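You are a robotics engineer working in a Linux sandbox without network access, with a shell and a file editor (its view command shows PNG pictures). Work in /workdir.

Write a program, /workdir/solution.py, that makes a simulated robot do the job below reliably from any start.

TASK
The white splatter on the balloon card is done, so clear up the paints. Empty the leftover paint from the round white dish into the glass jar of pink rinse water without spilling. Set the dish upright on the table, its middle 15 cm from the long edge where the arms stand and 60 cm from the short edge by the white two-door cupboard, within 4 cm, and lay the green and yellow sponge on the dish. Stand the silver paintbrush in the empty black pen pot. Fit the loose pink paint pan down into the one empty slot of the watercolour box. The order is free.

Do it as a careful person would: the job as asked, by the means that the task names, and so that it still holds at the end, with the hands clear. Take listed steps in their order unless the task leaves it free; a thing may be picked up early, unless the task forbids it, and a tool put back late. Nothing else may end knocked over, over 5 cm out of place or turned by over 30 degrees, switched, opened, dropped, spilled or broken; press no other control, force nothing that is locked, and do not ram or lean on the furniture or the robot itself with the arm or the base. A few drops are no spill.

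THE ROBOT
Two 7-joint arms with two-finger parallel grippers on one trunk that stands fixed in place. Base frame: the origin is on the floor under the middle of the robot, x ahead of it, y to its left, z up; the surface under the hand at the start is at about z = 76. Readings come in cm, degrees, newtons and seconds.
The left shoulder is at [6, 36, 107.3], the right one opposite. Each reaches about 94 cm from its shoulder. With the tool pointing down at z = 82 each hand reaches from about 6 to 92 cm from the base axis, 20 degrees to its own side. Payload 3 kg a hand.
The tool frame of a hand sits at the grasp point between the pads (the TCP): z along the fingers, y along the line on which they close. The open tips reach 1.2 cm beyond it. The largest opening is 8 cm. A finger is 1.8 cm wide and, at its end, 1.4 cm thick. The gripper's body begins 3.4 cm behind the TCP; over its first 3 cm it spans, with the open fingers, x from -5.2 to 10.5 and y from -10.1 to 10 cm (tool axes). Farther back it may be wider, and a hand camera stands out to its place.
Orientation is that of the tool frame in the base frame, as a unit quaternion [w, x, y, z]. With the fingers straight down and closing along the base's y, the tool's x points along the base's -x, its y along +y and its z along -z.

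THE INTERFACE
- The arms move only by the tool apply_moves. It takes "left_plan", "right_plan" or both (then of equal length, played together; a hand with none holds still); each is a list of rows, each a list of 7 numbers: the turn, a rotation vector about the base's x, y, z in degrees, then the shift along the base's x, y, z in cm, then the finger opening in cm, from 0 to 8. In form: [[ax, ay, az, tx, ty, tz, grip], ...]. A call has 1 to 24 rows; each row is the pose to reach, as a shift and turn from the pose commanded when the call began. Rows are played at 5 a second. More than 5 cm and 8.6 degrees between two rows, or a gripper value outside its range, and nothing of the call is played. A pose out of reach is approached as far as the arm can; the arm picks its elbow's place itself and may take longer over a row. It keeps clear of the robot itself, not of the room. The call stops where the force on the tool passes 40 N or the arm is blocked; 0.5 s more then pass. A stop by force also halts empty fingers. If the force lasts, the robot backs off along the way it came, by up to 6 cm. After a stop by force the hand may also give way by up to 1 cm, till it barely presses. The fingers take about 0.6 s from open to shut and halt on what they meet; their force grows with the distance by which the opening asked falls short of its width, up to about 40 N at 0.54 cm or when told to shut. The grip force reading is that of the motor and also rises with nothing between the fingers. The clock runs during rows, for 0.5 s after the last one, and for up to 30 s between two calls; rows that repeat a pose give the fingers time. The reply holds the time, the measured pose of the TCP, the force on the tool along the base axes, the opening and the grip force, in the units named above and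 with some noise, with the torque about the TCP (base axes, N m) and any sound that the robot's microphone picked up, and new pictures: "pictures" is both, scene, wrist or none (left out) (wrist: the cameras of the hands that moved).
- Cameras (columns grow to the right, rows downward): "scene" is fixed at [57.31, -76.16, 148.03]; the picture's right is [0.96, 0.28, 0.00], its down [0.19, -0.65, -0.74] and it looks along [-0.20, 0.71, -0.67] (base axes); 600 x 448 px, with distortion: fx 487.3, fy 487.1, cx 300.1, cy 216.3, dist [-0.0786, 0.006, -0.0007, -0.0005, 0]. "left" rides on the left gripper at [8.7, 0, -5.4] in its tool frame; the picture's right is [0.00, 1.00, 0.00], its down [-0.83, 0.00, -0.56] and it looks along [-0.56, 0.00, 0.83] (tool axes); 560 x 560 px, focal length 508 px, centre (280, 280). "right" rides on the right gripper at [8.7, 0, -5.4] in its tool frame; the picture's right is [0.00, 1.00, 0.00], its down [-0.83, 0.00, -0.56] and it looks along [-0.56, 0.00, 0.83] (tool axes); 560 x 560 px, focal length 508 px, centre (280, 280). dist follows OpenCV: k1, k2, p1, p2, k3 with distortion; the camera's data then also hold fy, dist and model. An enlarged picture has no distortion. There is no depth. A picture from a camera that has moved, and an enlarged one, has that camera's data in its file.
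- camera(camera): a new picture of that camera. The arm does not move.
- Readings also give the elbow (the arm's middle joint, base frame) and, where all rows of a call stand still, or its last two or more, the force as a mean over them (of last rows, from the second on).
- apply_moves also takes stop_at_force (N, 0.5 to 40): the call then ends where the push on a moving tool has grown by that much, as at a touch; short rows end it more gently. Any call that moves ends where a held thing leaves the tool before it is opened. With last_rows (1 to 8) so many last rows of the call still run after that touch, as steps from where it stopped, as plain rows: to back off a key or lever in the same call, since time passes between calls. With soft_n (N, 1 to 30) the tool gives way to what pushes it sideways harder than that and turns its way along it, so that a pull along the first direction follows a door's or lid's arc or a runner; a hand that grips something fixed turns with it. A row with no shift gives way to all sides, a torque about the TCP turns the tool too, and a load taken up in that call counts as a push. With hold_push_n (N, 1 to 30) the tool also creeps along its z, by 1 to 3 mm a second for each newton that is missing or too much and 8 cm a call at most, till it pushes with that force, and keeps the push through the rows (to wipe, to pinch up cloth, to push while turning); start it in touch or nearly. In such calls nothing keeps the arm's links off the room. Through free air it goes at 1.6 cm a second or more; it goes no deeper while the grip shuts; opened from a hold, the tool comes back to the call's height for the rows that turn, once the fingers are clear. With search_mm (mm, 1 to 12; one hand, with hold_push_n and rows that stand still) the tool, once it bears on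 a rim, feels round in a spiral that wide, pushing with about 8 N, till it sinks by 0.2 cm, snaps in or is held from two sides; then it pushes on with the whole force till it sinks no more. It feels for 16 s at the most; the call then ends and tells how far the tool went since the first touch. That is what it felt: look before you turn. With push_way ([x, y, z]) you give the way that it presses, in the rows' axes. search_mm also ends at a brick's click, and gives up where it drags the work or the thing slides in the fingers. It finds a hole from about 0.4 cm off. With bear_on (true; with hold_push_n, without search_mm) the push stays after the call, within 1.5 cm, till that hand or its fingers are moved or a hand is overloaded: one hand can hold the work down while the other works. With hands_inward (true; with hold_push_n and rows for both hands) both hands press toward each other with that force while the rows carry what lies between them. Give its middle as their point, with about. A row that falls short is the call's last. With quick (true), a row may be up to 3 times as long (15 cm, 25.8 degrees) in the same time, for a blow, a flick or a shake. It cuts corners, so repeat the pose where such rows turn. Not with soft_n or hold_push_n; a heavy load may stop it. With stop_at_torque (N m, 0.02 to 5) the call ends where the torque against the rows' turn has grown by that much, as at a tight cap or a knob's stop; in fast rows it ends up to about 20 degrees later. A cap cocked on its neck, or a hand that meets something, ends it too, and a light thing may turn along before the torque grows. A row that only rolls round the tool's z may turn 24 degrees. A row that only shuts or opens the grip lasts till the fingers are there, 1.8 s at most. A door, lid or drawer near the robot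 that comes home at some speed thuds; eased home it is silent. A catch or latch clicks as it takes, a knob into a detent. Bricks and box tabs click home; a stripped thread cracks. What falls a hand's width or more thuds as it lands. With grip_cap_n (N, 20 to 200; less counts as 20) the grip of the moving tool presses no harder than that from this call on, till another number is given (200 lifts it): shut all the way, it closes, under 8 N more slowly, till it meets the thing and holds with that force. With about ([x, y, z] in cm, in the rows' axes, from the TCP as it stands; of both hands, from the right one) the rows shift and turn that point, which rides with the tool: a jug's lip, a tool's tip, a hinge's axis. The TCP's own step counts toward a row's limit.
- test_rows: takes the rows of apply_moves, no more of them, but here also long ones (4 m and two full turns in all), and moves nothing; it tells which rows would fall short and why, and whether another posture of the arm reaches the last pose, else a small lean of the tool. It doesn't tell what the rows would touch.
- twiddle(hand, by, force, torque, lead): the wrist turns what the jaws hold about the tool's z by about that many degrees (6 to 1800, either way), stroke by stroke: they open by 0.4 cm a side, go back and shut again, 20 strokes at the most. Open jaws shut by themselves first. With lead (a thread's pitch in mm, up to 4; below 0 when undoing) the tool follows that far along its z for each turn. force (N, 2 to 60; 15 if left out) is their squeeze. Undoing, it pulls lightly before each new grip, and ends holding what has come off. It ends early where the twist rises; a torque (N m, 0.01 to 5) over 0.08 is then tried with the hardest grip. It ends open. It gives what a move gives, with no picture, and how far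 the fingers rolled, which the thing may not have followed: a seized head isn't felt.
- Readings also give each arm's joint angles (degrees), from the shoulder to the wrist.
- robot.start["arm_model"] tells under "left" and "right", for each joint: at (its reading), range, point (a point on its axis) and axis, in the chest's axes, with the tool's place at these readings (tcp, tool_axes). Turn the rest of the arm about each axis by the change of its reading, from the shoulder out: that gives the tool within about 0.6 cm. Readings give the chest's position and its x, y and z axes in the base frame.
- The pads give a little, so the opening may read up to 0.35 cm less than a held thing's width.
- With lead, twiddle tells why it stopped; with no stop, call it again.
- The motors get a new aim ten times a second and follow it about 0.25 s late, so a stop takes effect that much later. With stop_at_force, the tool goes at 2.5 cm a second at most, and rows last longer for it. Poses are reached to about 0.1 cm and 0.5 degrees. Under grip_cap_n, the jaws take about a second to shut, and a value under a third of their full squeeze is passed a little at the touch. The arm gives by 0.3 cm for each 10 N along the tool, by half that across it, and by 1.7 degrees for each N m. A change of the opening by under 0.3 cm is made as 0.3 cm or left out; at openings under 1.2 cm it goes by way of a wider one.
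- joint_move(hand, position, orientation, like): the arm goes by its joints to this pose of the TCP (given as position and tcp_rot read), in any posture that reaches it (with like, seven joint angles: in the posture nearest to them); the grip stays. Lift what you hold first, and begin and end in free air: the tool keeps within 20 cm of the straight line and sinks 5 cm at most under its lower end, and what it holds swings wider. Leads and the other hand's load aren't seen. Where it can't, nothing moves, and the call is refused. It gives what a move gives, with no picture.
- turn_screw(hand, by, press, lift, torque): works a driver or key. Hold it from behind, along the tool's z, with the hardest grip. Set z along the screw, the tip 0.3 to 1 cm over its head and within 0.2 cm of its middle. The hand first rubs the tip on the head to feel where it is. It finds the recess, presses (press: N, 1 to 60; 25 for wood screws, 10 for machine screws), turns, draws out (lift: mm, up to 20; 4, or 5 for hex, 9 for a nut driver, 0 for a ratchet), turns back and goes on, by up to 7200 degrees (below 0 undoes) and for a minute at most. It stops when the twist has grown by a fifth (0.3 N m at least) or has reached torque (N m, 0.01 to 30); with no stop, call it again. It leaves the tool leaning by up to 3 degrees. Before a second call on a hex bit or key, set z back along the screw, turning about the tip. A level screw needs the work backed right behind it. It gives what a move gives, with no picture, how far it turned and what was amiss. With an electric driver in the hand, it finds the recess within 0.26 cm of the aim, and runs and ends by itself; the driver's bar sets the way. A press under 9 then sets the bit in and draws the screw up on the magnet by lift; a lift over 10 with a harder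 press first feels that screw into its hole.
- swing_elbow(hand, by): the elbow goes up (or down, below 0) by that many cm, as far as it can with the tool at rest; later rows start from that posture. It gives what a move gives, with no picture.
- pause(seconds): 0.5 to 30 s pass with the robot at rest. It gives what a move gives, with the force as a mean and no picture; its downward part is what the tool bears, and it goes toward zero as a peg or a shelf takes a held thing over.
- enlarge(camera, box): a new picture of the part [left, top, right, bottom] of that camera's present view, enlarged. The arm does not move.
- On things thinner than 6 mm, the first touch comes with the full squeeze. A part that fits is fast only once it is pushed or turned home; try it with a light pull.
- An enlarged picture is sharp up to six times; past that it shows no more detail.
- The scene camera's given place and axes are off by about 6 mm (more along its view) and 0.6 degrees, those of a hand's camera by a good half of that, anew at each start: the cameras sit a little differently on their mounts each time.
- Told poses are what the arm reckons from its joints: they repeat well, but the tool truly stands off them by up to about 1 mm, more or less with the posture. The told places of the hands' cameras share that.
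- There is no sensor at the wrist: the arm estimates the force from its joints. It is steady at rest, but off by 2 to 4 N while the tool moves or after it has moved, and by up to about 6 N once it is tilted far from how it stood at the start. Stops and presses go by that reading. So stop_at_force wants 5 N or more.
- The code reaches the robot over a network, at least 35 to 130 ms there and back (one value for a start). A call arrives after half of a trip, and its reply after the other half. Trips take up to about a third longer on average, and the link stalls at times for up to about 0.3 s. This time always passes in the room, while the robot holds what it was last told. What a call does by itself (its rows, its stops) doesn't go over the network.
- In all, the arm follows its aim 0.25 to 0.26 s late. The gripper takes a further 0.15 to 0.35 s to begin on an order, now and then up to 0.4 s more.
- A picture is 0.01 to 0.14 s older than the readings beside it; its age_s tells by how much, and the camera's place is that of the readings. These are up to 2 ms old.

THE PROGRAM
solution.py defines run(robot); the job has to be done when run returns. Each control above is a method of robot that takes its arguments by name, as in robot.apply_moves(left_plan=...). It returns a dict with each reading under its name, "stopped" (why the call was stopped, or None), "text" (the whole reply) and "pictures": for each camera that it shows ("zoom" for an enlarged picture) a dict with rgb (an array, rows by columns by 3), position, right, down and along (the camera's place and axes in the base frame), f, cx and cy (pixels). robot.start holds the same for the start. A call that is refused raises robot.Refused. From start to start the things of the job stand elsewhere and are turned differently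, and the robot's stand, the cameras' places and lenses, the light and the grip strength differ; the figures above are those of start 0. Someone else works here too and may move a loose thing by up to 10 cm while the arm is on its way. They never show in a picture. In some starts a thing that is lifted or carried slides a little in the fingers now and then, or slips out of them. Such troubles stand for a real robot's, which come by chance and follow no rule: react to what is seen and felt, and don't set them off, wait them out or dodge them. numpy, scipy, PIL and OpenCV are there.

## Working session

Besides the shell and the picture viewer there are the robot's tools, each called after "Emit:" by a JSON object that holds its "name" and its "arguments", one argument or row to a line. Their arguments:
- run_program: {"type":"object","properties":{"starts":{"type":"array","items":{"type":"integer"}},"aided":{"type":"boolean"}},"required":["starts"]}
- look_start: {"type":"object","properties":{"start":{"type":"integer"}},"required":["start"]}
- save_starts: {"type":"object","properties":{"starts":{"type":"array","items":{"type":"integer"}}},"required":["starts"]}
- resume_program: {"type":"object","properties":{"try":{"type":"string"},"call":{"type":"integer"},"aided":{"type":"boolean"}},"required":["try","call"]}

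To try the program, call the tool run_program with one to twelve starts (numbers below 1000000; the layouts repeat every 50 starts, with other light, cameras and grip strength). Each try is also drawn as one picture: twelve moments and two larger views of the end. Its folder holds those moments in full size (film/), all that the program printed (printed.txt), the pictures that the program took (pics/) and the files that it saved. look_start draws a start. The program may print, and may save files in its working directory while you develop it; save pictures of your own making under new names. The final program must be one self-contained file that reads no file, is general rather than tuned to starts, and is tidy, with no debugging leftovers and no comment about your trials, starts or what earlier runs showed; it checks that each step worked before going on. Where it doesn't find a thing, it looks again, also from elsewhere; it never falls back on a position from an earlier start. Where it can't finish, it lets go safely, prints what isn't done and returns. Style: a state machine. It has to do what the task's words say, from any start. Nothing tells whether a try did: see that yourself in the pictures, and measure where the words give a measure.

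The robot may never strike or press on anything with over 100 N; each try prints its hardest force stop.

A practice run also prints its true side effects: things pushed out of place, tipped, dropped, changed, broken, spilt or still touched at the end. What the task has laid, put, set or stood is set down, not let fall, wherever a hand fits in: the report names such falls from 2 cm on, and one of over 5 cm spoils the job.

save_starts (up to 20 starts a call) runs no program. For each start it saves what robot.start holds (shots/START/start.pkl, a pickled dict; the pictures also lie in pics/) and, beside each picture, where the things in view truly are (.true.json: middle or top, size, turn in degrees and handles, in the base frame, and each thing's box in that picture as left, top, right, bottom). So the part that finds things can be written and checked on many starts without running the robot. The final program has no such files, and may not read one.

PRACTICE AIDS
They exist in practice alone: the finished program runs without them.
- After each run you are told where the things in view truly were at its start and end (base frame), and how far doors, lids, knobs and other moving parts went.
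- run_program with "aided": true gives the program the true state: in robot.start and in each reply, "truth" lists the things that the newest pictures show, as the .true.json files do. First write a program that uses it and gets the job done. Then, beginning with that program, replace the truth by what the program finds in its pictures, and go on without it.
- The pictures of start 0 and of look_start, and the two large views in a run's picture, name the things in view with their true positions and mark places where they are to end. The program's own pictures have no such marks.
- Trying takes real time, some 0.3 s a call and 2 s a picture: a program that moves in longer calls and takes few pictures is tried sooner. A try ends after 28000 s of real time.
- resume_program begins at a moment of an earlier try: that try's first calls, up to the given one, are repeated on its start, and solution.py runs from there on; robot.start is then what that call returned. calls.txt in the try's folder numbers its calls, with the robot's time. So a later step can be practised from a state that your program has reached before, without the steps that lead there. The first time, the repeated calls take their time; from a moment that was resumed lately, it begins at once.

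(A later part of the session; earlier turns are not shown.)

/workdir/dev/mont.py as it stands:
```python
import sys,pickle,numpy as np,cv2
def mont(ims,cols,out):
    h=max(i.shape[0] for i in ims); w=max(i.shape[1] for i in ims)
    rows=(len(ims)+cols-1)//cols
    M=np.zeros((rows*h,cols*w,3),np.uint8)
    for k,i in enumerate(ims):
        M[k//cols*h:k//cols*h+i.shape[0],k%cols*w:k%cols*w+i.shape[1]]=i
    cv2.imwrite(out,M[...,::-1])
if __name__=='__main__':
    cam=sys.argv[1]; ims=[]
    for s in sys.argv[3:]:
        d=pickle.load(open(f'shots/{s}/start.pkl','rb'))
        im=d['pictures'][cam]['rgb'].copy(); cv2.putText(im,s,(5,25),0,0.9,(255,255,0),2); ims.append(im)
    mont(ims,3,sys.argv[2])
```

View /workdir/view/a.png

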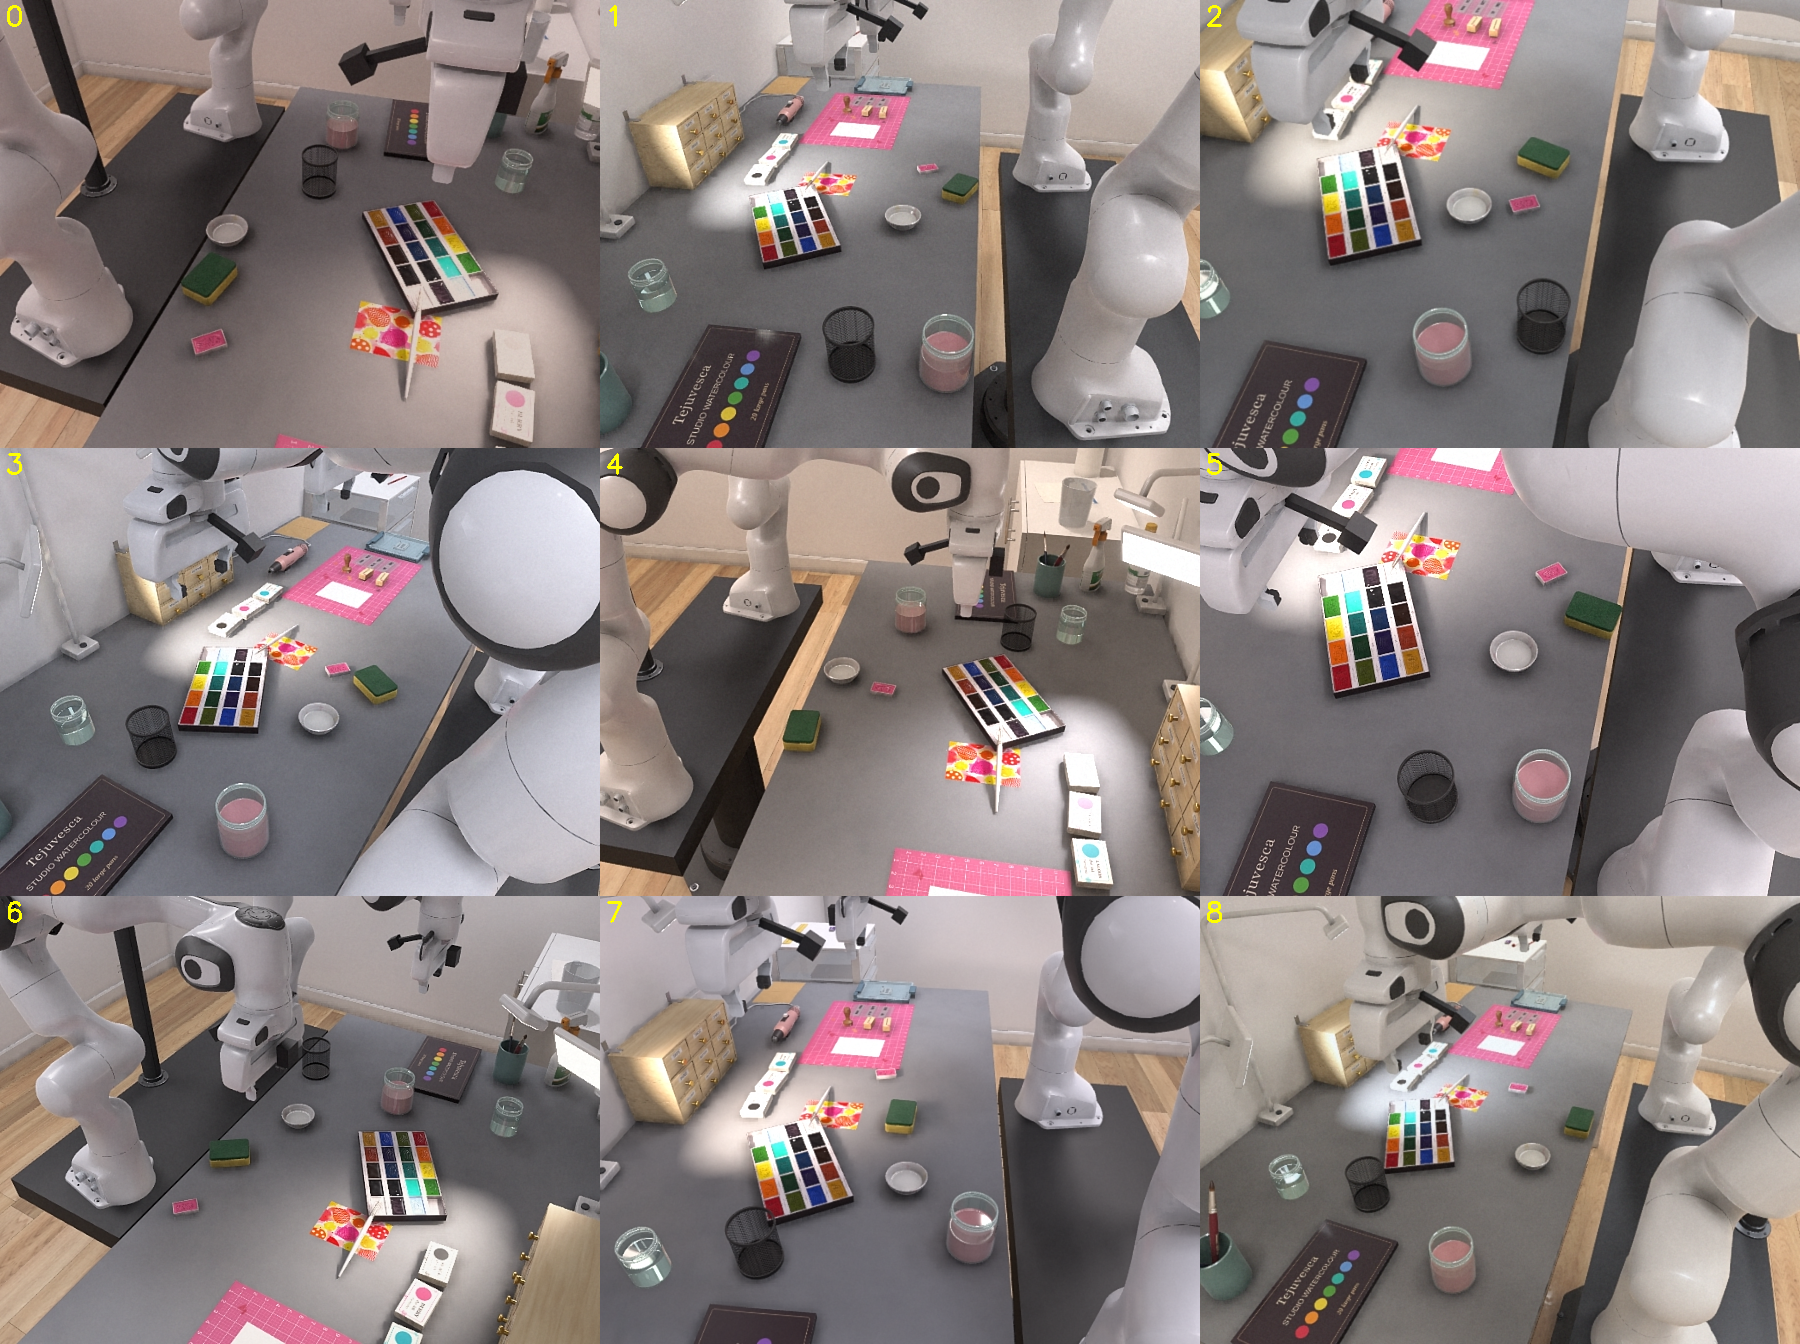

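View /workdir/view/b.png

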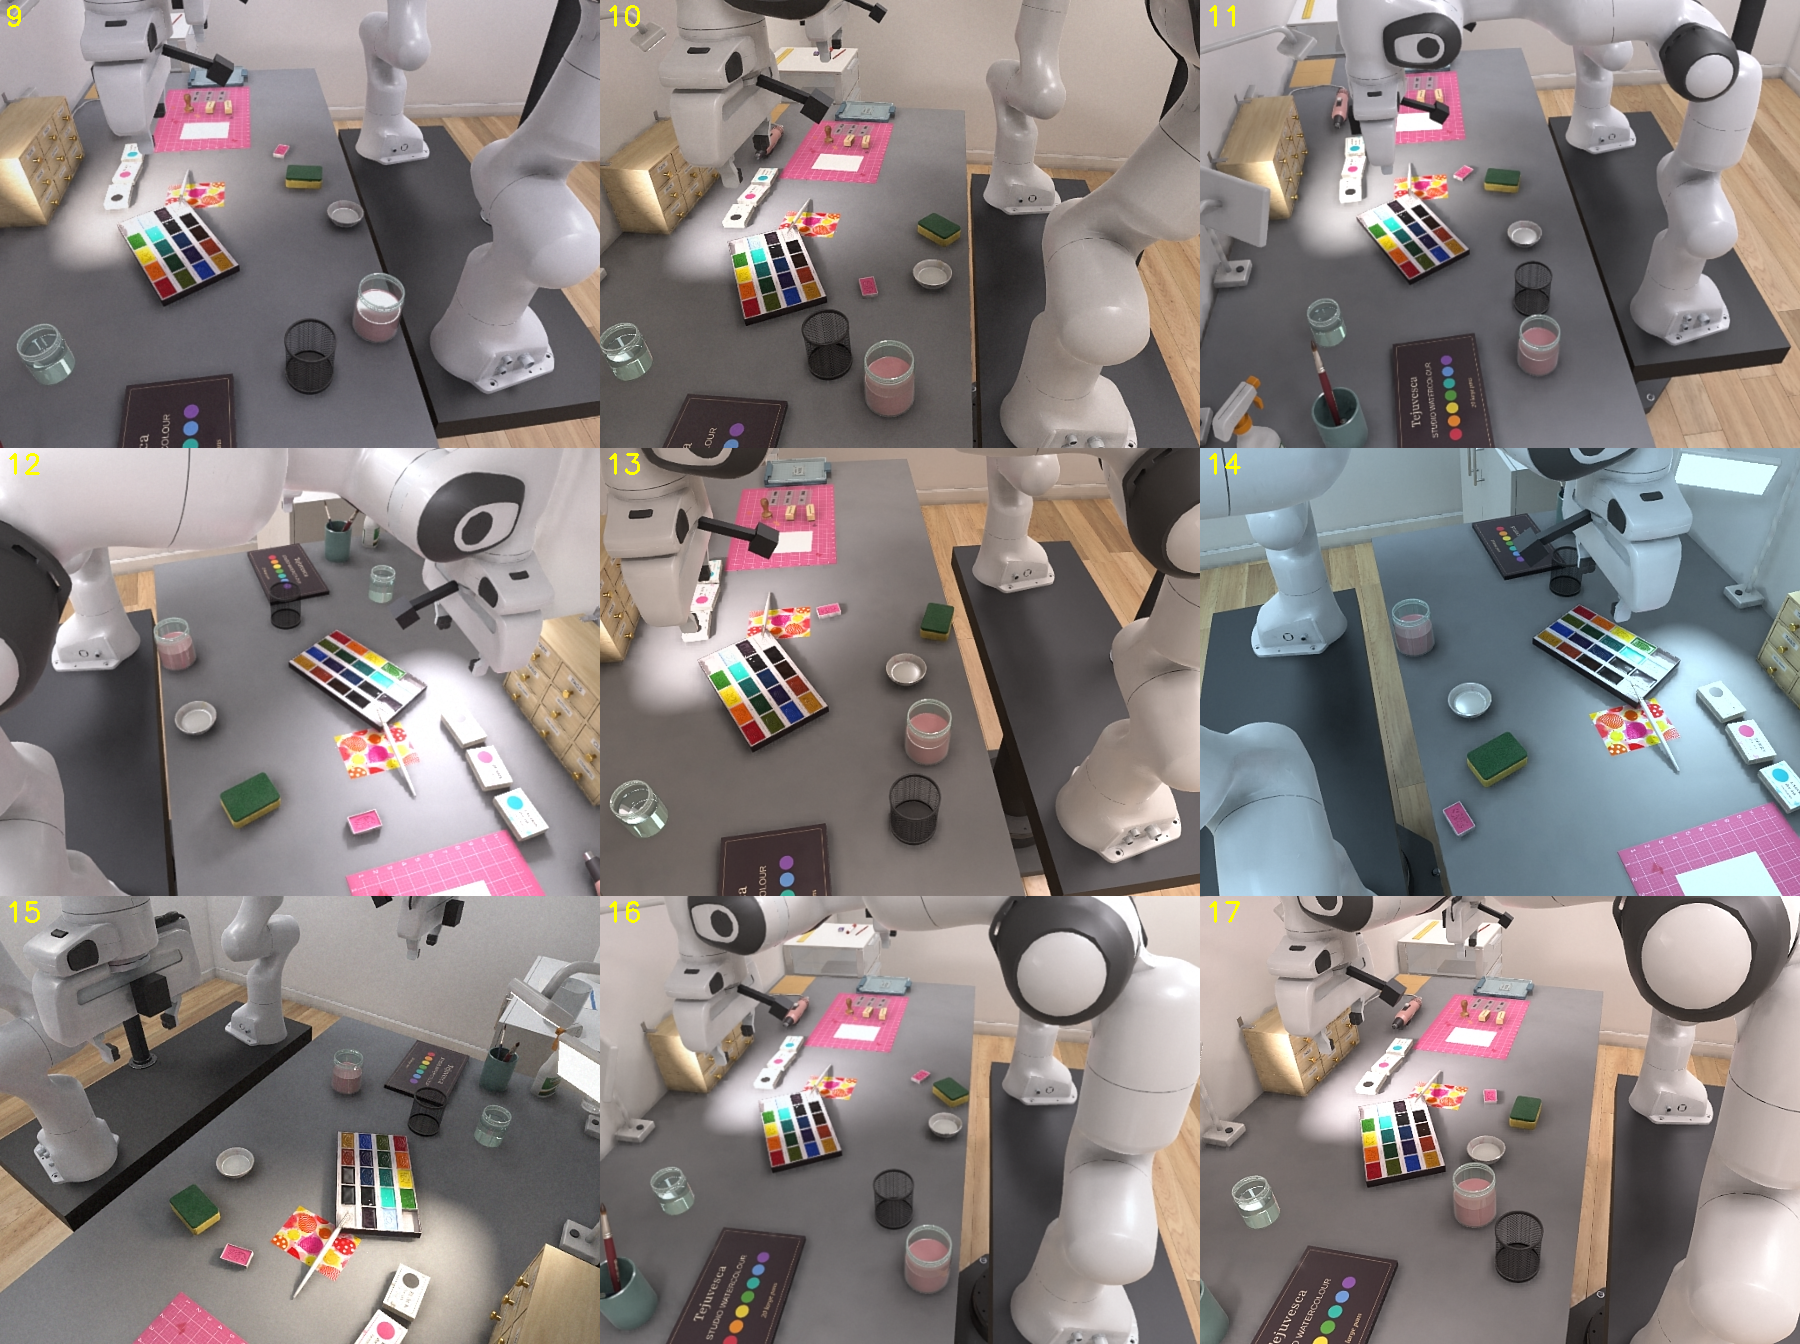

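```bash
cd /workdir; cat > solution.py <<'E'
import numpy as np, pickle, time, os
from scipy.spatial.transform import Rotation as Rot
def R_of(q): return Rot.from_quat([q[1],q[2],q[3],q[0]]).as_matrix()
def down(yaw,lean=0):
    return Rot.from_euler('z',yaw,degrees=True).as_matrix()@Rot.from_euler('y',-lean,degrees=True).as_matrix()@np.diag([-1.,1,-1])
def run(robot):
    print(os.getcwd(), os.listdir('.'))
    st=robot.start
    P={h:np.array(st[h+'_position']) for h in('left','right')}
    R={h:R_of(st[h+'_tcp_rot']) for h in('left','right')}
    def go(h,p,r,g=8,pic='wrist'):
        p=np.array(p,float)
        rv=Rot.from_matrix(r@R[h].T).as_rotvec(degrees=True); d=p-P[h]
        n=int(max(np.linalg.norm(rv)/8,np.linalg.norm(d)/4.5))+1
        rows=[list(rv*k/n)+list(d*k/n)+[g] for k in range(1,n+1)]
        rows+= [rows[-1]]
        t=time.time()
        o=robot.apply_moves(**{h+'_plan':rows},pictures=pic)
        print(time.time()-t,o['text'])
        P[h]=np.array(o[h+'_position']);R[h]=R_of(o[h+'_tcp_rot'])
        return o
    T={}
    for t in st['truth']:
        if 'centre' in t or t['name'] not in T: T[t['name']]=t
    print(st['truth'])
    def look(h,target,dist,yaw,lean):
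        r=down(yaw,lean)
        along=r@np.array([-.562,0,.827]); cam=np.array(target)-along*dist
        return go(h,cam-r@np.array([8.7,0,-5.4]),r)
    d=T['mixing dish']['centre']
    look('right',d,30,30,-34)
    o=look('right',d,20,30,-34)
    look('right',d,20,30,0)
    o=robot.enlarge(camera='scene',box=[190,195,265,265]); print(o['text'], o.keys(), {k:v for k,v in o['pictures']['zoom'].items() if k!='rgb'})
    look('right',T['sponge']['centre'],25,30,0)
    look('right',T['rose paint pan']['centre'],20,30,0)
    look('right',T['round paintbrush']['centre'],30,0,-20)
    s=T['slot of the rose pan in the watercolour box']['top']
    look('right',s,18,30,0)
    o=robot.enlarge(camera='right',box=[170,170,390,390])
    look('right',s,22,30,20)
    o=robot.enlarge(camera='right',box=[170,170,390,390])
    look('right',[55,-30,90],25,0,0)
    look('left',np.array(T['pen pot']['centre'])+[0,0,3],30,0,-20)
    look('left',np.array(T['rinsing jar']['centre'])+[0,0,3],30,0,-20)
    o=robot.enlarge(camera='scene',box=[305,90,380,160])
    print(robot.test_rows(left_plan=[[0,0,0,70,0,0,8],[0,0,0,10,0,0,8]]))
E
```

```text
(no output)
```

Emit:
{"name": "run_program", "arguments": {
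  "starts": [0],
  "aided": true
}}

```text
start 0: the program ran to its end; ended at 21 s after 16 calls; force stops 0; side effects: none; picture: runs/004_start0/film.png
truly, at the start (base frame, cm): rose paint pan middle [29.1, -35.0, 76.6], turned 38.0 degrees; slot of the rose pan in the watercolour box top [73.6, -10.0, 76.8], turned -60.0 degrees; mixing dish middle [22.2, -9.5, 77.4], turned 9.0 degrees; rinsing jar middle [37.2, 32.7, 81.0], turned 161.0 degrees; craft table top [62.0, -25.0, 76.0], turned -90.0 degrees; round paintbrush middle [62.6, -25.1, 77.7], turned 90.0 degrees; pen pot top [36.5, 11.5, 76.4], turned -89.0 degrees; sponge middle [23.8, -22.3, 77.6]; pen pot middle [36.5, 11.5, 80.9], turned -89.0 degrees; cobalt paint pan middle [55.4, 4.9, 77.3], turned -60.0 degrees; ochre paint pan middle [51.7, 2.8, 77.3], turned -60.0 degrees; olive paint pan middle [59.0, 7.0, 77.3], turned -60.0 degrees; crimson paint pan middle [62.7, 9.1, 77.3], turned -60.0 degrees; violet paint pan middle [58.1, 0.1, 77.4], turned -60.0 degrees; rust paint pan middle [54.4, -2.0, 77.4], turned -60.0 degrees; pine paint pan middle [61.7, 2.2, 77.4], turned -60.0 degrees
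truly, at the end (base frame, cm): rose paint pan middle [29.1, -35.0, 76.6], turned 38.0 degrees; slot of the rose pan in the watercolour box top [73.6, -10.0, 76.8], turned -60.0 degrees; mixing dish middle [22.2, -9.5, 77.4], turned 9.0 degrees; rinsing jar middle [37.2, 32.7, 81.0], turned 161.0 degrees; craft table top [62.0, -25.0, 76.0], turned -90.0 degrees; round paintbrush middle [62.6, -25.1, 77.7], turned 90.0 degrees; sponge middle [23.8, -22.3, 77.6]; balloon card middle [59.6, -23.8, 76.0], turned -90.0 degrees; pen pot middle [36.5, 11.5, 80.9], turned -89.0 degrees; white paint pan middle [62.6, -16.3, 77.4], turned -60.0 degrees; black paint pan middle [59.8, -11.5, 77.4], turned -60.0 degrees; purple paint pan middle [66.2, -14.2, 77.4], turned -60.0 degrees; watercolour box lid middle [57.0, 43.5, 76.7], turned -87.0 degrees; sepia paint pan middle [57.1, -6.7, 77.4], turned -60.0 degrees; indigo paint pan middle [63.5, -9.4, 77.4], turned -60.0 degrees; sky blue paint pan middle [69.9, -12.1, 77.4], turned -60.0 degrees
0.0001, 1.0, 0.0001], [0.0, -0.0001, 1.0]]
{'stopped': None, 'text': 'left hand would fall short: row 1, 2 (row 1: the arm is stretched; short by 30.0 cm and 0.0 degrees; another posture of the arm reaches the last pose)', 'left hand would fall short': 'row 1, 2 (row 1: the arm is stretched; short by 30.0 cm and 0.0 degrees; another posture of the arm reaches the last pose)', 'truth': [{'name': 'rose paint pan', 'centre': [29.1, -35.0, 76.6], 'size': [5.5, 3.3, 1.1], 'yaw': 38.0, 'tilt': 0, 'foot_top_z': [76.0, 77.1]}, {'name': 'slot of the rose pan in the watercolour box', 'top': [73.6, -10.0, 76.8], 'size': [5.5, 3.3], 'yaw': -60.0}, {'name': 'mixing dish', 'centre': [22.2, -9.5, 77.4], 'size': [8.6, 8.4, 2.7], 'yaw': 9.0, 'tilt':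 0, 'foot_top_z': [76.0, 78.7]}, {'name': 'rinsing jar', 'centre': [37.2, 32.7, 81.0], 'size': [8.6, 8.6, 10.0], 'yaw': 161.0, 'tilt': 0, 'foot_top_z': [76.0, 86.0]}, {'name': 'craft table', 'top': [62.0, -25.0, 76.0], 'size': [160.0, 82.0], 'yaw': -90.0}, {'name': 'round paintbrush', 'centre': [62.6, -25.1, 77.7], 'size': [21.3, 1.1, 1.1], 'yaw': 90.0, 'tilt': 10, 'foot_top_z': [75.6, 79.8]}, {'name': 'pen pot', 'top': [36.5, 11.5, 76.4], 'size': [5.5, 5.5], 'yaw': -89.0}, {'name': 'sponge', 'centre': [23.8, -22.3, 77.6], 'corners': [[27.8, -18.7, 76.3], [22.0, -17.2, 76.3], [19.8, -25.9, 77.7], [25.6, -27.4, 76.3]], 'top_z': 79.2}, {'name': 'balloon card', 'centre': [59.6, -23.8, 76.0], 'size': [10.5, 14.8, 0.1], 'yaw': -90.0, 'tilt': 0, 'foot_top_z': [76.0, 76.1]}, {'name': 'pen pot', 'centre': [36.5, 11.5, 80.9], 'size': [8.0, 8.0, 9.8], 'yaw': -89.0, 'tilt': 0, 'foot_top_z': [76.0, 85.8]}, {'name': 'white paint pan', 'centre': [62.6, -16.3, 77.4], 'size': [5.5, 3.3, 1.1], 'yaw': -60.0, 'tilt': 0, 'foot_top_z': [76.8, 78.0]}, {'name': 'black paint pan', 'centre': [59.8, -11.5, 77.4], 'size': [5.5, 3.3, 1.1], 'yaw': -60.0, 'tilt': 0, 'foot_top_z': [76.8, 77.9]}, {'name': 'purple paint pan', 'centre': [66.2, -14.2, 77.4], 'size': [5.5, 3.3, 1.1], 'yaw': -60.0, 'tilt': 0, 'foot_top_z': [76.8, 78.0]}, {'name': 'watercolour box lid', 'centre': [57.0, 43.5, 76.7], 'size': [28.3, 17.5, 1.4], 'yaw': -87.0, 'tilt': 0, 'foot_top_z': [76.0, 77.4]}, {'name': 'sepia paint pan', 'centre': [57.1, -6.7, 77.4], 'size': [5.5, 3.3, 1.1], 'yaw': -60.0, 'tilt': 0, 'foot_top_z': [76.8, 77.9]}, {'name': 'indigo paint pan', 'centre': [63.5, -9.4, 77.4], 'size': [5.5, 3.3, 1.1], 'yaw': -60.0, 'tilt': 0, 'foot_top_z': [76.8, 77.9]}], 'pictures': {}}
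```

```bash
cd /workdir; ls -R runs/004_start0; cat runs/004_start0/calls.txt; cut -c1-300 runs/004_start0/printed.txt | head -60; grep -n -A25 "zoom" runs/004_start0/printed.txt | cut -c1-600 | head -10
```

```text
runs/004_start0:
calls.txt
film
film.png
pics
printed.txt
solution.py

runs/004_start0/film:
00_0s.png
01_0s.png
02_6s.png
03_6s.png
04_6s.png
05_12s.png
06_12s.png
07_17s.png
08_17s.png
09_17s.png
10_21s.png
11_21s.png

runs/004_start0/pics:
000_left.json
000_left.png
000_right.json
000_right.png
000_scene.json
000_scene.png
001_right.json
001_right.png
002_right.json
002_right.png
003_right.json
003_right.png
005_zoom.json
005_zoom.png
006_right.json
006_right.png
007_right.json
007_right.png
008_right.json
008_right.png
010_right.json
010_right.png
011_zoom.json
011_zoom.png
012_right.json
012_right.png
013_zoom.json
013_zoom.png
014_right.json
014_right.png
016_left.json
016_left.png
017_left.json
017_left.png
018_zoom.json
018_zoom.png
1 3.0 s apply_moves
2 4.3 s apply_moves
3 6.3 s apply_moves
4 6.3 s enlarge
5 7.4 s apply_moves
6 9.1 s apply_moves
7 12.0 s apply_moves
8 13.8 s apply_moves
9 13.8 s enlarge
10 15.2 s apply_moves
11 15.3 s enlarge
12 17.4 s apply_moves
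13 19.2 s apply_moves
14 21.0 s apply_moves
15 21.0 s enlarge
16 21.1 s test_rows
/workdir/runs/004_start0 ['.link', 'solution.py', 'printed.txt', 'pics']
[{'name': 'rose paint pan', 'centre': [29.1, -35.0, 76.6], 'size': [5.5, 3.3, 1.1], 'yaw': 38.0, 'tilt': 0, 'foot_top_z': [76.0, 77.1]}, {'name': 'slot of the rose pan in the watercolour box', 'top': [73.6, -10.0, 76.8], 'size': [5.5, 3.3], 'yaw': -60.0}, {'name': 'mixing dish', 'centre': [22.2, -9.
1.532029628753662 clock: 3.0
left_position: [50.46, 13.08, 118.53]
left_tcp_rot: [0.0, 0.0, 1.0, 0.0]
left_wrist_force: [0.0, -0.5, 0.1]
left_torque: [0.06, 0.15, -0.16]
left_finger_gap: 8.0
left_grasp_force: 0.0
left_joint angles: [20.8, -11.3, 5.9, 114.3, 1.2, 76.9, 26.4]
left_elbow: [7.39, 34.51, 139.9]
right_position: [25.72, -7.4, 98.02]
right_tcp_rot: [-0.282, -0.248, 0.924, -0.077]
right_wrist_force: [-1.9, -2.4, -0.7]
right_torque: [0.24, 0.09, -0.13]
right_finger_gap: 8.0
right_grasp_force: 0.1
right_joint angles: [24.7, -8.0, 24.6, 139.5, 13.3, 81.0, 12.0]
right_elbow: [7.32, -31.61, 139.6]
right joints allow a turn about the tool's z of: [110.0, -220.0]
chest position: [-0.0, -0.01, 107.3]
chest axes: [[1.0, 0.0, -0.0001], [0.0, 1.0, 0.0], [0.0001, 0.0, 1.0]]
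0.8554942607879639 clock: 4.3
left_position: [50.46, 13.08, 118.53]
left_tcp_rot: [0.0, 0.0, 1.0, 0.0]
left_wrist_force: [0.5, 0.3, -1.1]
left_torque: [-0.01, 0.12, 0.18]
left_finger_gap: 8.0
left_grasp_force: 0.2
left_joint angles: [20.8, -11.3, 5.9, 114.3, 1.2, 76.9, 26.4]
left_elbow: [7.5, 34.51, 139.88]
right_position: [25.8, -7.51, 88.1]
right_tcp_rot: [-0.283, -0.249, 0.923, -0.075]
right_wrist_force: [-0.6, -0.7, 0.5]
right_torque: [0.28, 0.13, -0.1]
right_finger_gap: 8.0
right_grasp_force: 0.0
right_joint angles: [24.6, 4.8, 25.1, 143.5, 10.3, 64.6, 13.1]
right_elbow: [13.72, -28.61, 138.2]
right joints allow a turn about the tool's z of: [100.0, -220.0]
chest position: [-0.01, -0.01, 107.3]
chest axes: [[1.0, 0.0, 0.0], [0.0, 1.0, 0.0], [0.0, 0.0, 1.0]]
1.227379560470581 clock: 6.3
left_position: [50.44, 13.06, 118.55]
left_tcp_rot: [0.0, 0.0, 1.0, 0.0]
left_wrist_force: [0.0, 1.0, -1.1]
left_torque: [-0.01, 0.04, 0.1]
left_finger_gap: 8.0
left_grasp_force: 0.1
left_joint angles: [20.8, -11.3, 5.9, 114.3, 1.2, 76.9, 26.4]
left_elbow: [7.38, 34.49, 139.92]
right_position: [19.94, -10.77, 88.57]
right_tcp_rot: [-0.001, -0.257, 0.966, 0.001]
right_wrist_force: [-0.5, -1.0, -0.4]
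right_torque: [-0.01, -0.03, -0.08]
right_finger_gap: 8.0
right_grasp_force: 0.1
right_joint angles: [24.5, -30.3, 49.5, 173.5, 42.5, 35.0, 3.1]
right_elbow: [-6.91, -35.0, 137.31]
right joints allow a turn about the tool's z of: [130.0, -210.0]
```

View /workdir/runs/004_start0/film.png

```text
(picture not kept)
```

```bash
cd /workdir; cat > dev/m.py <<'E'
import sys,cv2
sys.path.insert(0,'dev')
from mont import mont
out=sys.argv[1]; cols=int(sys.argv[2]); S=int(sys.argv[3]); ims=[]
for f in sys.argv[4:]:
    im=cv2.imread(f)[...,::-1].copy(); k=S/im.shape[1]
    im=cv2.resize(im,None,fx=k,fy=k,interpolation=cv2.INTER_AREA if k<1 else cv2.INTER_CUBIC)
    cv2.putText(im,f.split('/')[-1][:-4],(3,14),0,0.5,(255,255,0),1); ims.append(im)
mont(ims,cols,out)
E
cd runs/004_start0/pics; cat 011_zoom.json; file 011_zoom.png 005_zoom.png; cd /workdir; P=runs/004_start0/pics; python3 dev/m.py view/a.png 3 560 $P/001_right.png $P/002_right.png $P/003_right.png $P/005_zoom.png $P/006_right.png $P/007_right.png;  python3 dev/m.py view/b.png 3 560 $P/008_right.png $P/010_right.png $P/011_zoom.png $P/012_right.png $P/013_zoom.png $P/016_left.png $P/017_left.png $P/018_zoom.png
```

```text
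{"position": [64.87, -15.07, 91.72], "right": [-0.4993, 0.8665, -0.0008], "down": [0.7164, 0.4134, 0.562], "along": [0.4873, 0.2799, -0.8272], "f": 1293.0, "cx": 280.0, "cy": 280.0, "age_s": 0.044}bash: file: command not found
```

View /workdir/view/a.png

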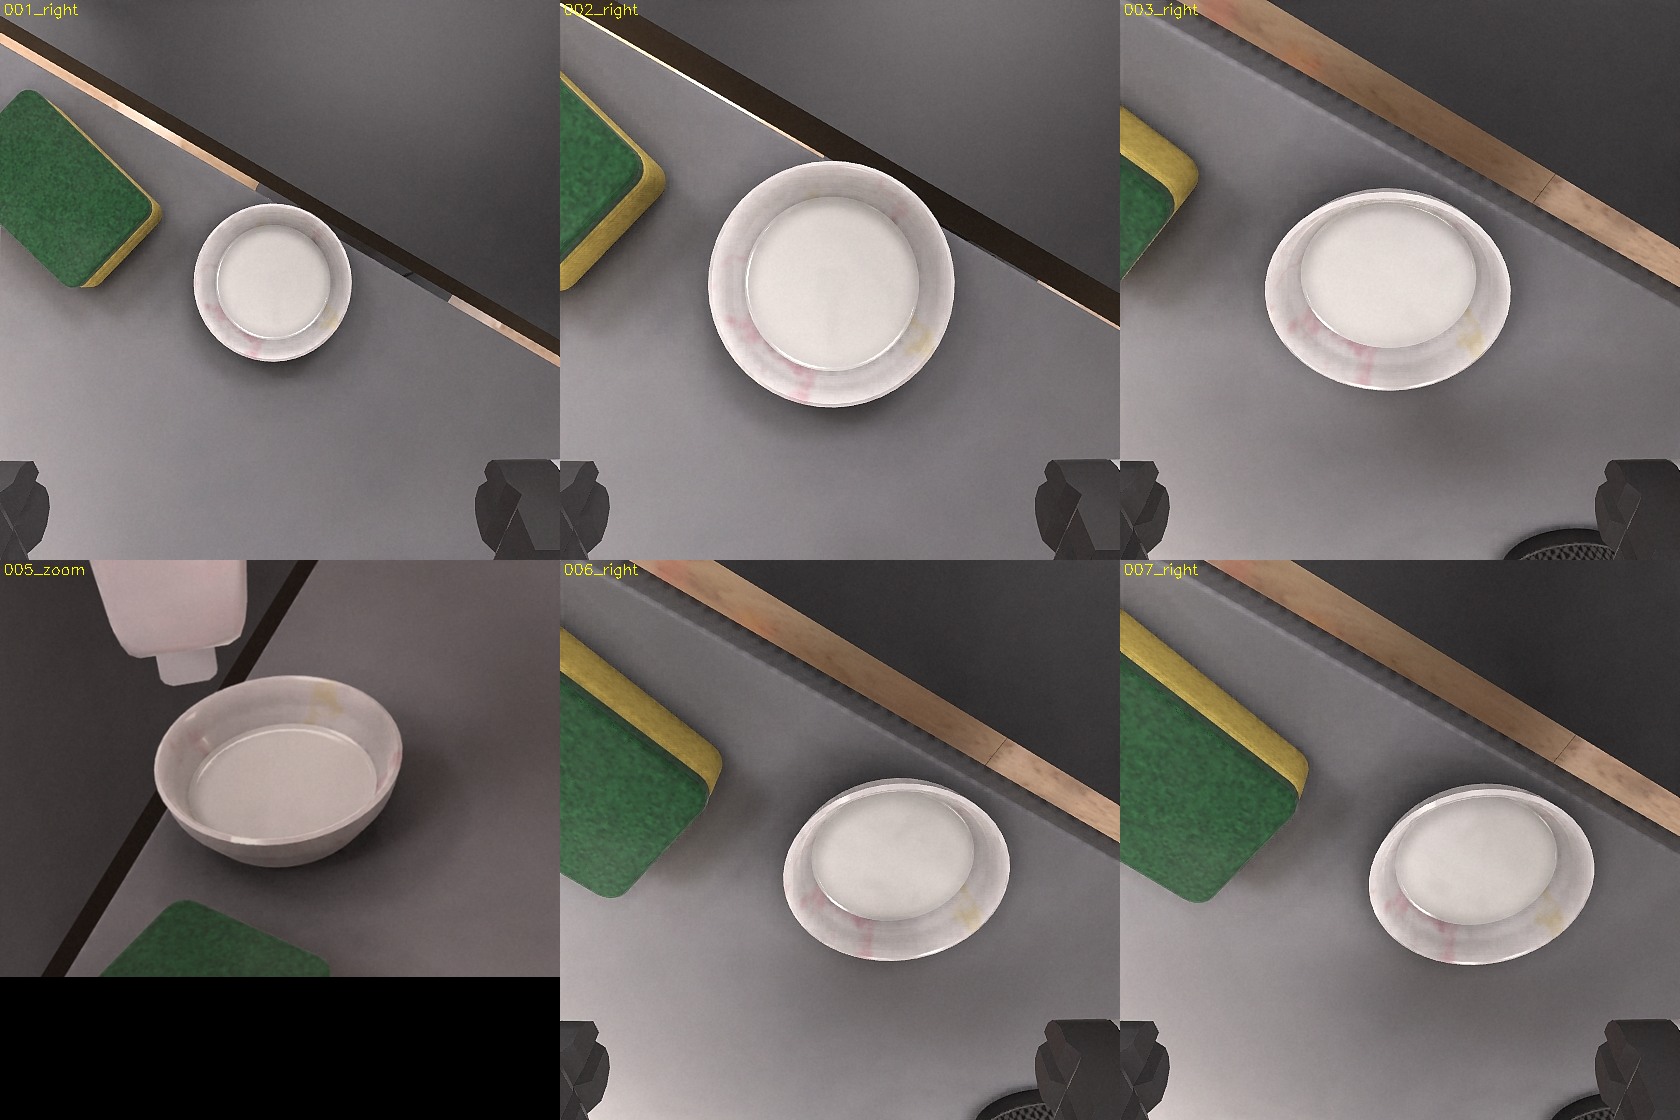

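View /workdir/view/b.png

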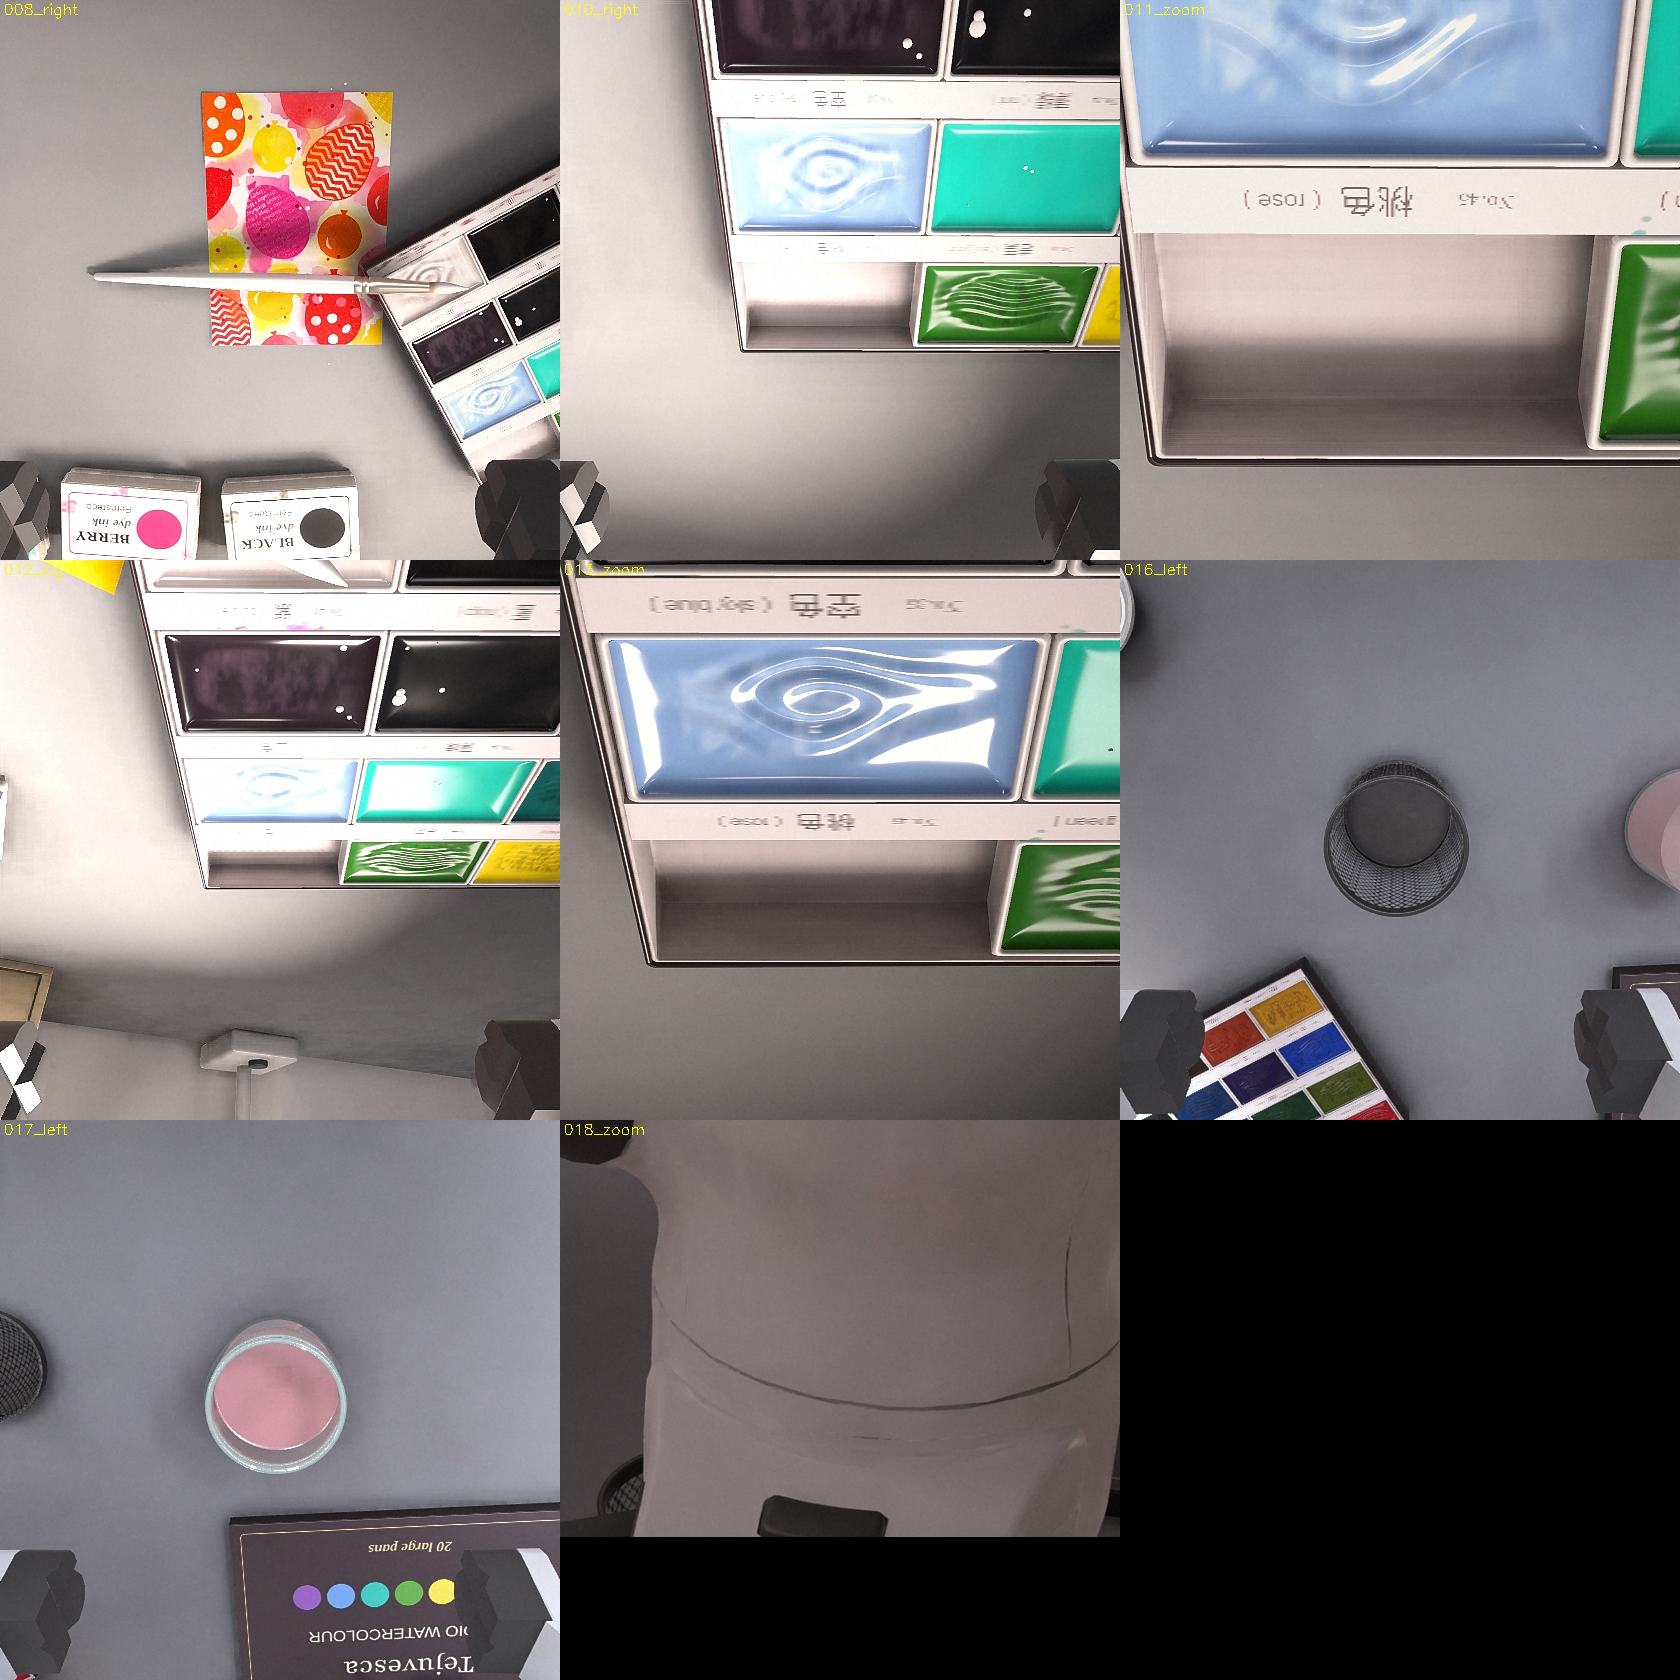

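```bash
cd /workdir; cat > dev/base.py <<'E'
import numpy as np, cv2, time, pickle
from scipy.spatial.transform import Rotation as Rot
HANDS=('left','right')
def R_of(q): return Rot.from_quat([q[1],q[2],q[3],q[0]]).as_matrix()
def q_of(R):
    x,y,z,w=Rot.from_matrix(R).as_quat(); return [float(w),float(x),float(y),float(z)]
def rot(axis,deg):
    a=np.asarray(axis,float); return Rot.from_rotvec(a/np.linalg.norm(a)*np.radians(deg)).as_matrix()
X,Y,Z=np.eye(3)
def down(yaw,lean=0,roll=0):
    return rot(Z,yaw)@rot(X,roll)@rot(Y,-lean)@np.diag([-1.,1,-1])
class Kin:
    def __init__(s,m,chest):
        s.q0=np.radians(m['at']); s.lim=np.radians(m['range'])
        s.pt=np.array(m['point'])+chest; a=np.array(m['axis']); s.ax=a/np.linalg.norm(a,axis=1)[:,None]
        s.p0=np.array(m['tcp'])+chest; s.R0=Rot.from_matrix(np.array(m['tool_axes']).T).as_matrix()
        s.K=np.array([np.cross(np.eye(3),a) for a in s.ax]); s.K2=s.K@s.K
    def fk(s,q):
        n=len(q); R=np.tile(np.eye(3),(n,1,1)); t=np.zeros((n,3)); P=[];A=[]
        for i in range(7):
            P.append(R@s.pt[i]+t); A.append(R@s.ax[i])
            d=(q[:,i]-s.q0[i])[:,None,None]
            R=R@(np.eye(3)+np.sin(d)*s.K[i]+(1-np.cos(d))*s.K2[i]); t=P[-1]-R@s.pt[i]
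        return R@s.p0+t,R@s.R0,np.stack(P,1),np.stack(A,1)
    def ik(s,q,p,R,it=60):
        q=q.copy()
        for _ in range(it):
            pp,RR,P,A=s.fk(q)
            e=np.c_[(p-pp)/30,Rot.from_matrix(R@RR.transpose(0,2,1)).as_rotvec()]
            J=np.concatenate([np.cross(A,pp[:,None]-P)/30,A],2)
            e*=np.minimum(1,.4/(np.linalg.norm(e,axis=1)+1e-9))[:,None]
            q+=(J@np.linalg.solve(J.transpose(0,2,1)@J+1e-3*np.eye(6),e[...,None]))[...,0]
            q=np.clip(q,s.lim[:,0]+.05,s.lim[:,1]-.05)
        return q,np.linalg.norm(e,axis=1)*30
class Rig:
    def __init__(s,robot):
        s.r=robot; s.o=st=robot.start
        s.P={h:np.array(st[h+'_position']) for h in HANDS}; s.R={h:R_of(st[h+'_tcp_rot']) for h in HANDS}
        s.g={h:st[h+'_finger_gap'] for h in HANDS}
    def T(s,name,key='centre'):
        for t in s.o['truth']:
            if t['name'].startswith(name) and key in t: return t
    def show(s,h,tag=''):
        o=s.o; print(tag,'t',o['clock'],'p',o[h+'_position'],'F',o[h+'_wrist_force'],'gap',o[h+'_finger_gap'],o[h+'_grasp_force'],'q',o[h+'_joint angles'],'stop',o['stopped'])
        for l in o['text'].split('\n'):
            if not l.startswith(('left_','right_','clock','chest','left joints','right joints')): print('    >',l[:300])
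    def path(s,h,poses,g=None,pic='none',v=4.5,w=8,hold=1,**kw):
        if g is not None: s.g[h]=g
        seq=[];p0,R0=s.P[h],s.R[h]
        for p,R in poses:
            p=np.array(p,float); rv=Rot.from_matrix(R@R0.T).as_rotvec(degrees=True); d=p-p0
            n=int(max(np.linalg.norm(rv)/w,np.linalg.norm(d)/v))+1
            seq+=[(p0+d*k/n,Rot.from_rotvec(rv*k/n,degrees=True).as_matrix()@R0) for k in range(1,n+1)]
            p0,R0=p,R
        seq+=[seq[-1]]*hold
        while seq:
            c,seq=seq[:24],seq[24:]
            rows=[list(Rot.from_matrix(R@s.R[h].T).as_rotvec(degrees=True))+list(p-s.P[h])+[s.g[h]] for p,R in c]
            s.o=o=s.r.apply_moves(**{h+'_plan':rows},pictures='none' if seq else pic,**kw)
            s.P[h],s.R[h]=c[-1]
            if o['stopped'] or np.linalg.norm(s.P[h]-o[h+'_position'])>.5 or kw:
                s.sync(h)
                if o['stopped']: break
        s.show(h); return o
    def sync(s,h): s.P[h]=np.array(s.o[h+'_position']); s.R[h]=R_of(s.o[h+'_tcp_rot'])
    def go(s,h,p,R=None,**kw): return s.path(h,[(p,s.R[h] if R is None else R)],**kw)
    def jm(s,h,p,R,like=None):
        kw={} if like is None else {'like':[float(a) for a in like]}
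        s.o=s.r.joint_move(hand=h,position=[float(a) for a in p],orientation=q_of(R),**kw); s.sync(h); s.show(h,'jm')
    def look(s,h,target,dist,yaw,lean,roll=0,pic='wrist'):
        r=down(yaw,lean,roll); cam=np.array(target)-r@np.array([-.562,0,.827])*dist
        return s.go(h,cam-r@np.array([8.7,0,-5.4]),r,pic=pic)
    def zoom_at(s,cam,pic,pt,half):
        d=np.array(pt)-pic['position']; z=d@pic['along']; u=pic['cx']+pic['f']*(d@pic['right'])/z; v=pic['cy']+pic['f']*(d@pic['down'])/z; k=pic['f']*half/z
        H,W=pic['rgb'].shape[:2]
        return s.r.enlarge(camera=cam,box=[int(max(0,u-k)),int(max(0,v-k)),int(min(W,u+k)),int(min(H,v+k))])['pictures']['zoom']
E
cat > dev/e1.py <<'E'
def run(robot):
    g=Rig(robot); sc=robot.start['pictures']['scene']
    pan=g.T('rose')['centre']; dish=g.T('mixing')['centre']; jar=g.T('rinsing')['centre']; pot=g.T('pen pot')['centre']
    # hand views
    g.go('right',[55,-22,100],down(0))
    o=g.look('left',[55,-22,112],50,-90,50)
    g.go('right',[55,-22,100],down(90)); robot.camera(camera='left')
    g.zoom_at('left',o['pictures']['left'],[55,-22,102],7)
    g.go('right',[55,-22,100],down(0),g=1); g.zoom_at('left',o['pictures']['left'],[55,-22,104],12);g.zoom_at('left',o['pictures']['left'],[55,-22,101],4)
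    g.go('right',[55,-22,100],down(90)); g.zoom_at('left',o['pictures']['left'],[55,-22,101],4)
    g.go('left',[50,30,120],down(0))
    g.go('right',[55,-22,100],down(0),g=8)
    o=g.look('right',pan,18,20,-34); g.zoom_at('right',o['pictures']['right'],pan,4)
    o=g.look('right',pan,25,102,42); g.zoom_at('right',o['pictures']['right'],pan,4)
    o=g.look('right',dish,30,80,45); g.zoom_at('right',o['pictures']['right'],dish,5)
    o=g.look('right',np.array(jar)+[0,0,2],45,60,45); g.zoom_at('right',o['pictures']['right'],jar,7);g.zoom_at('right',o['pictures']['right'],pot,7)
    o=g.look('right',[95,10,100],65,20,50)
    o=g.look('right',[95,10,100],65,0,50)
E
cat dev/base.py dev/e1.py > solution.py
```

```text
(no output)
```

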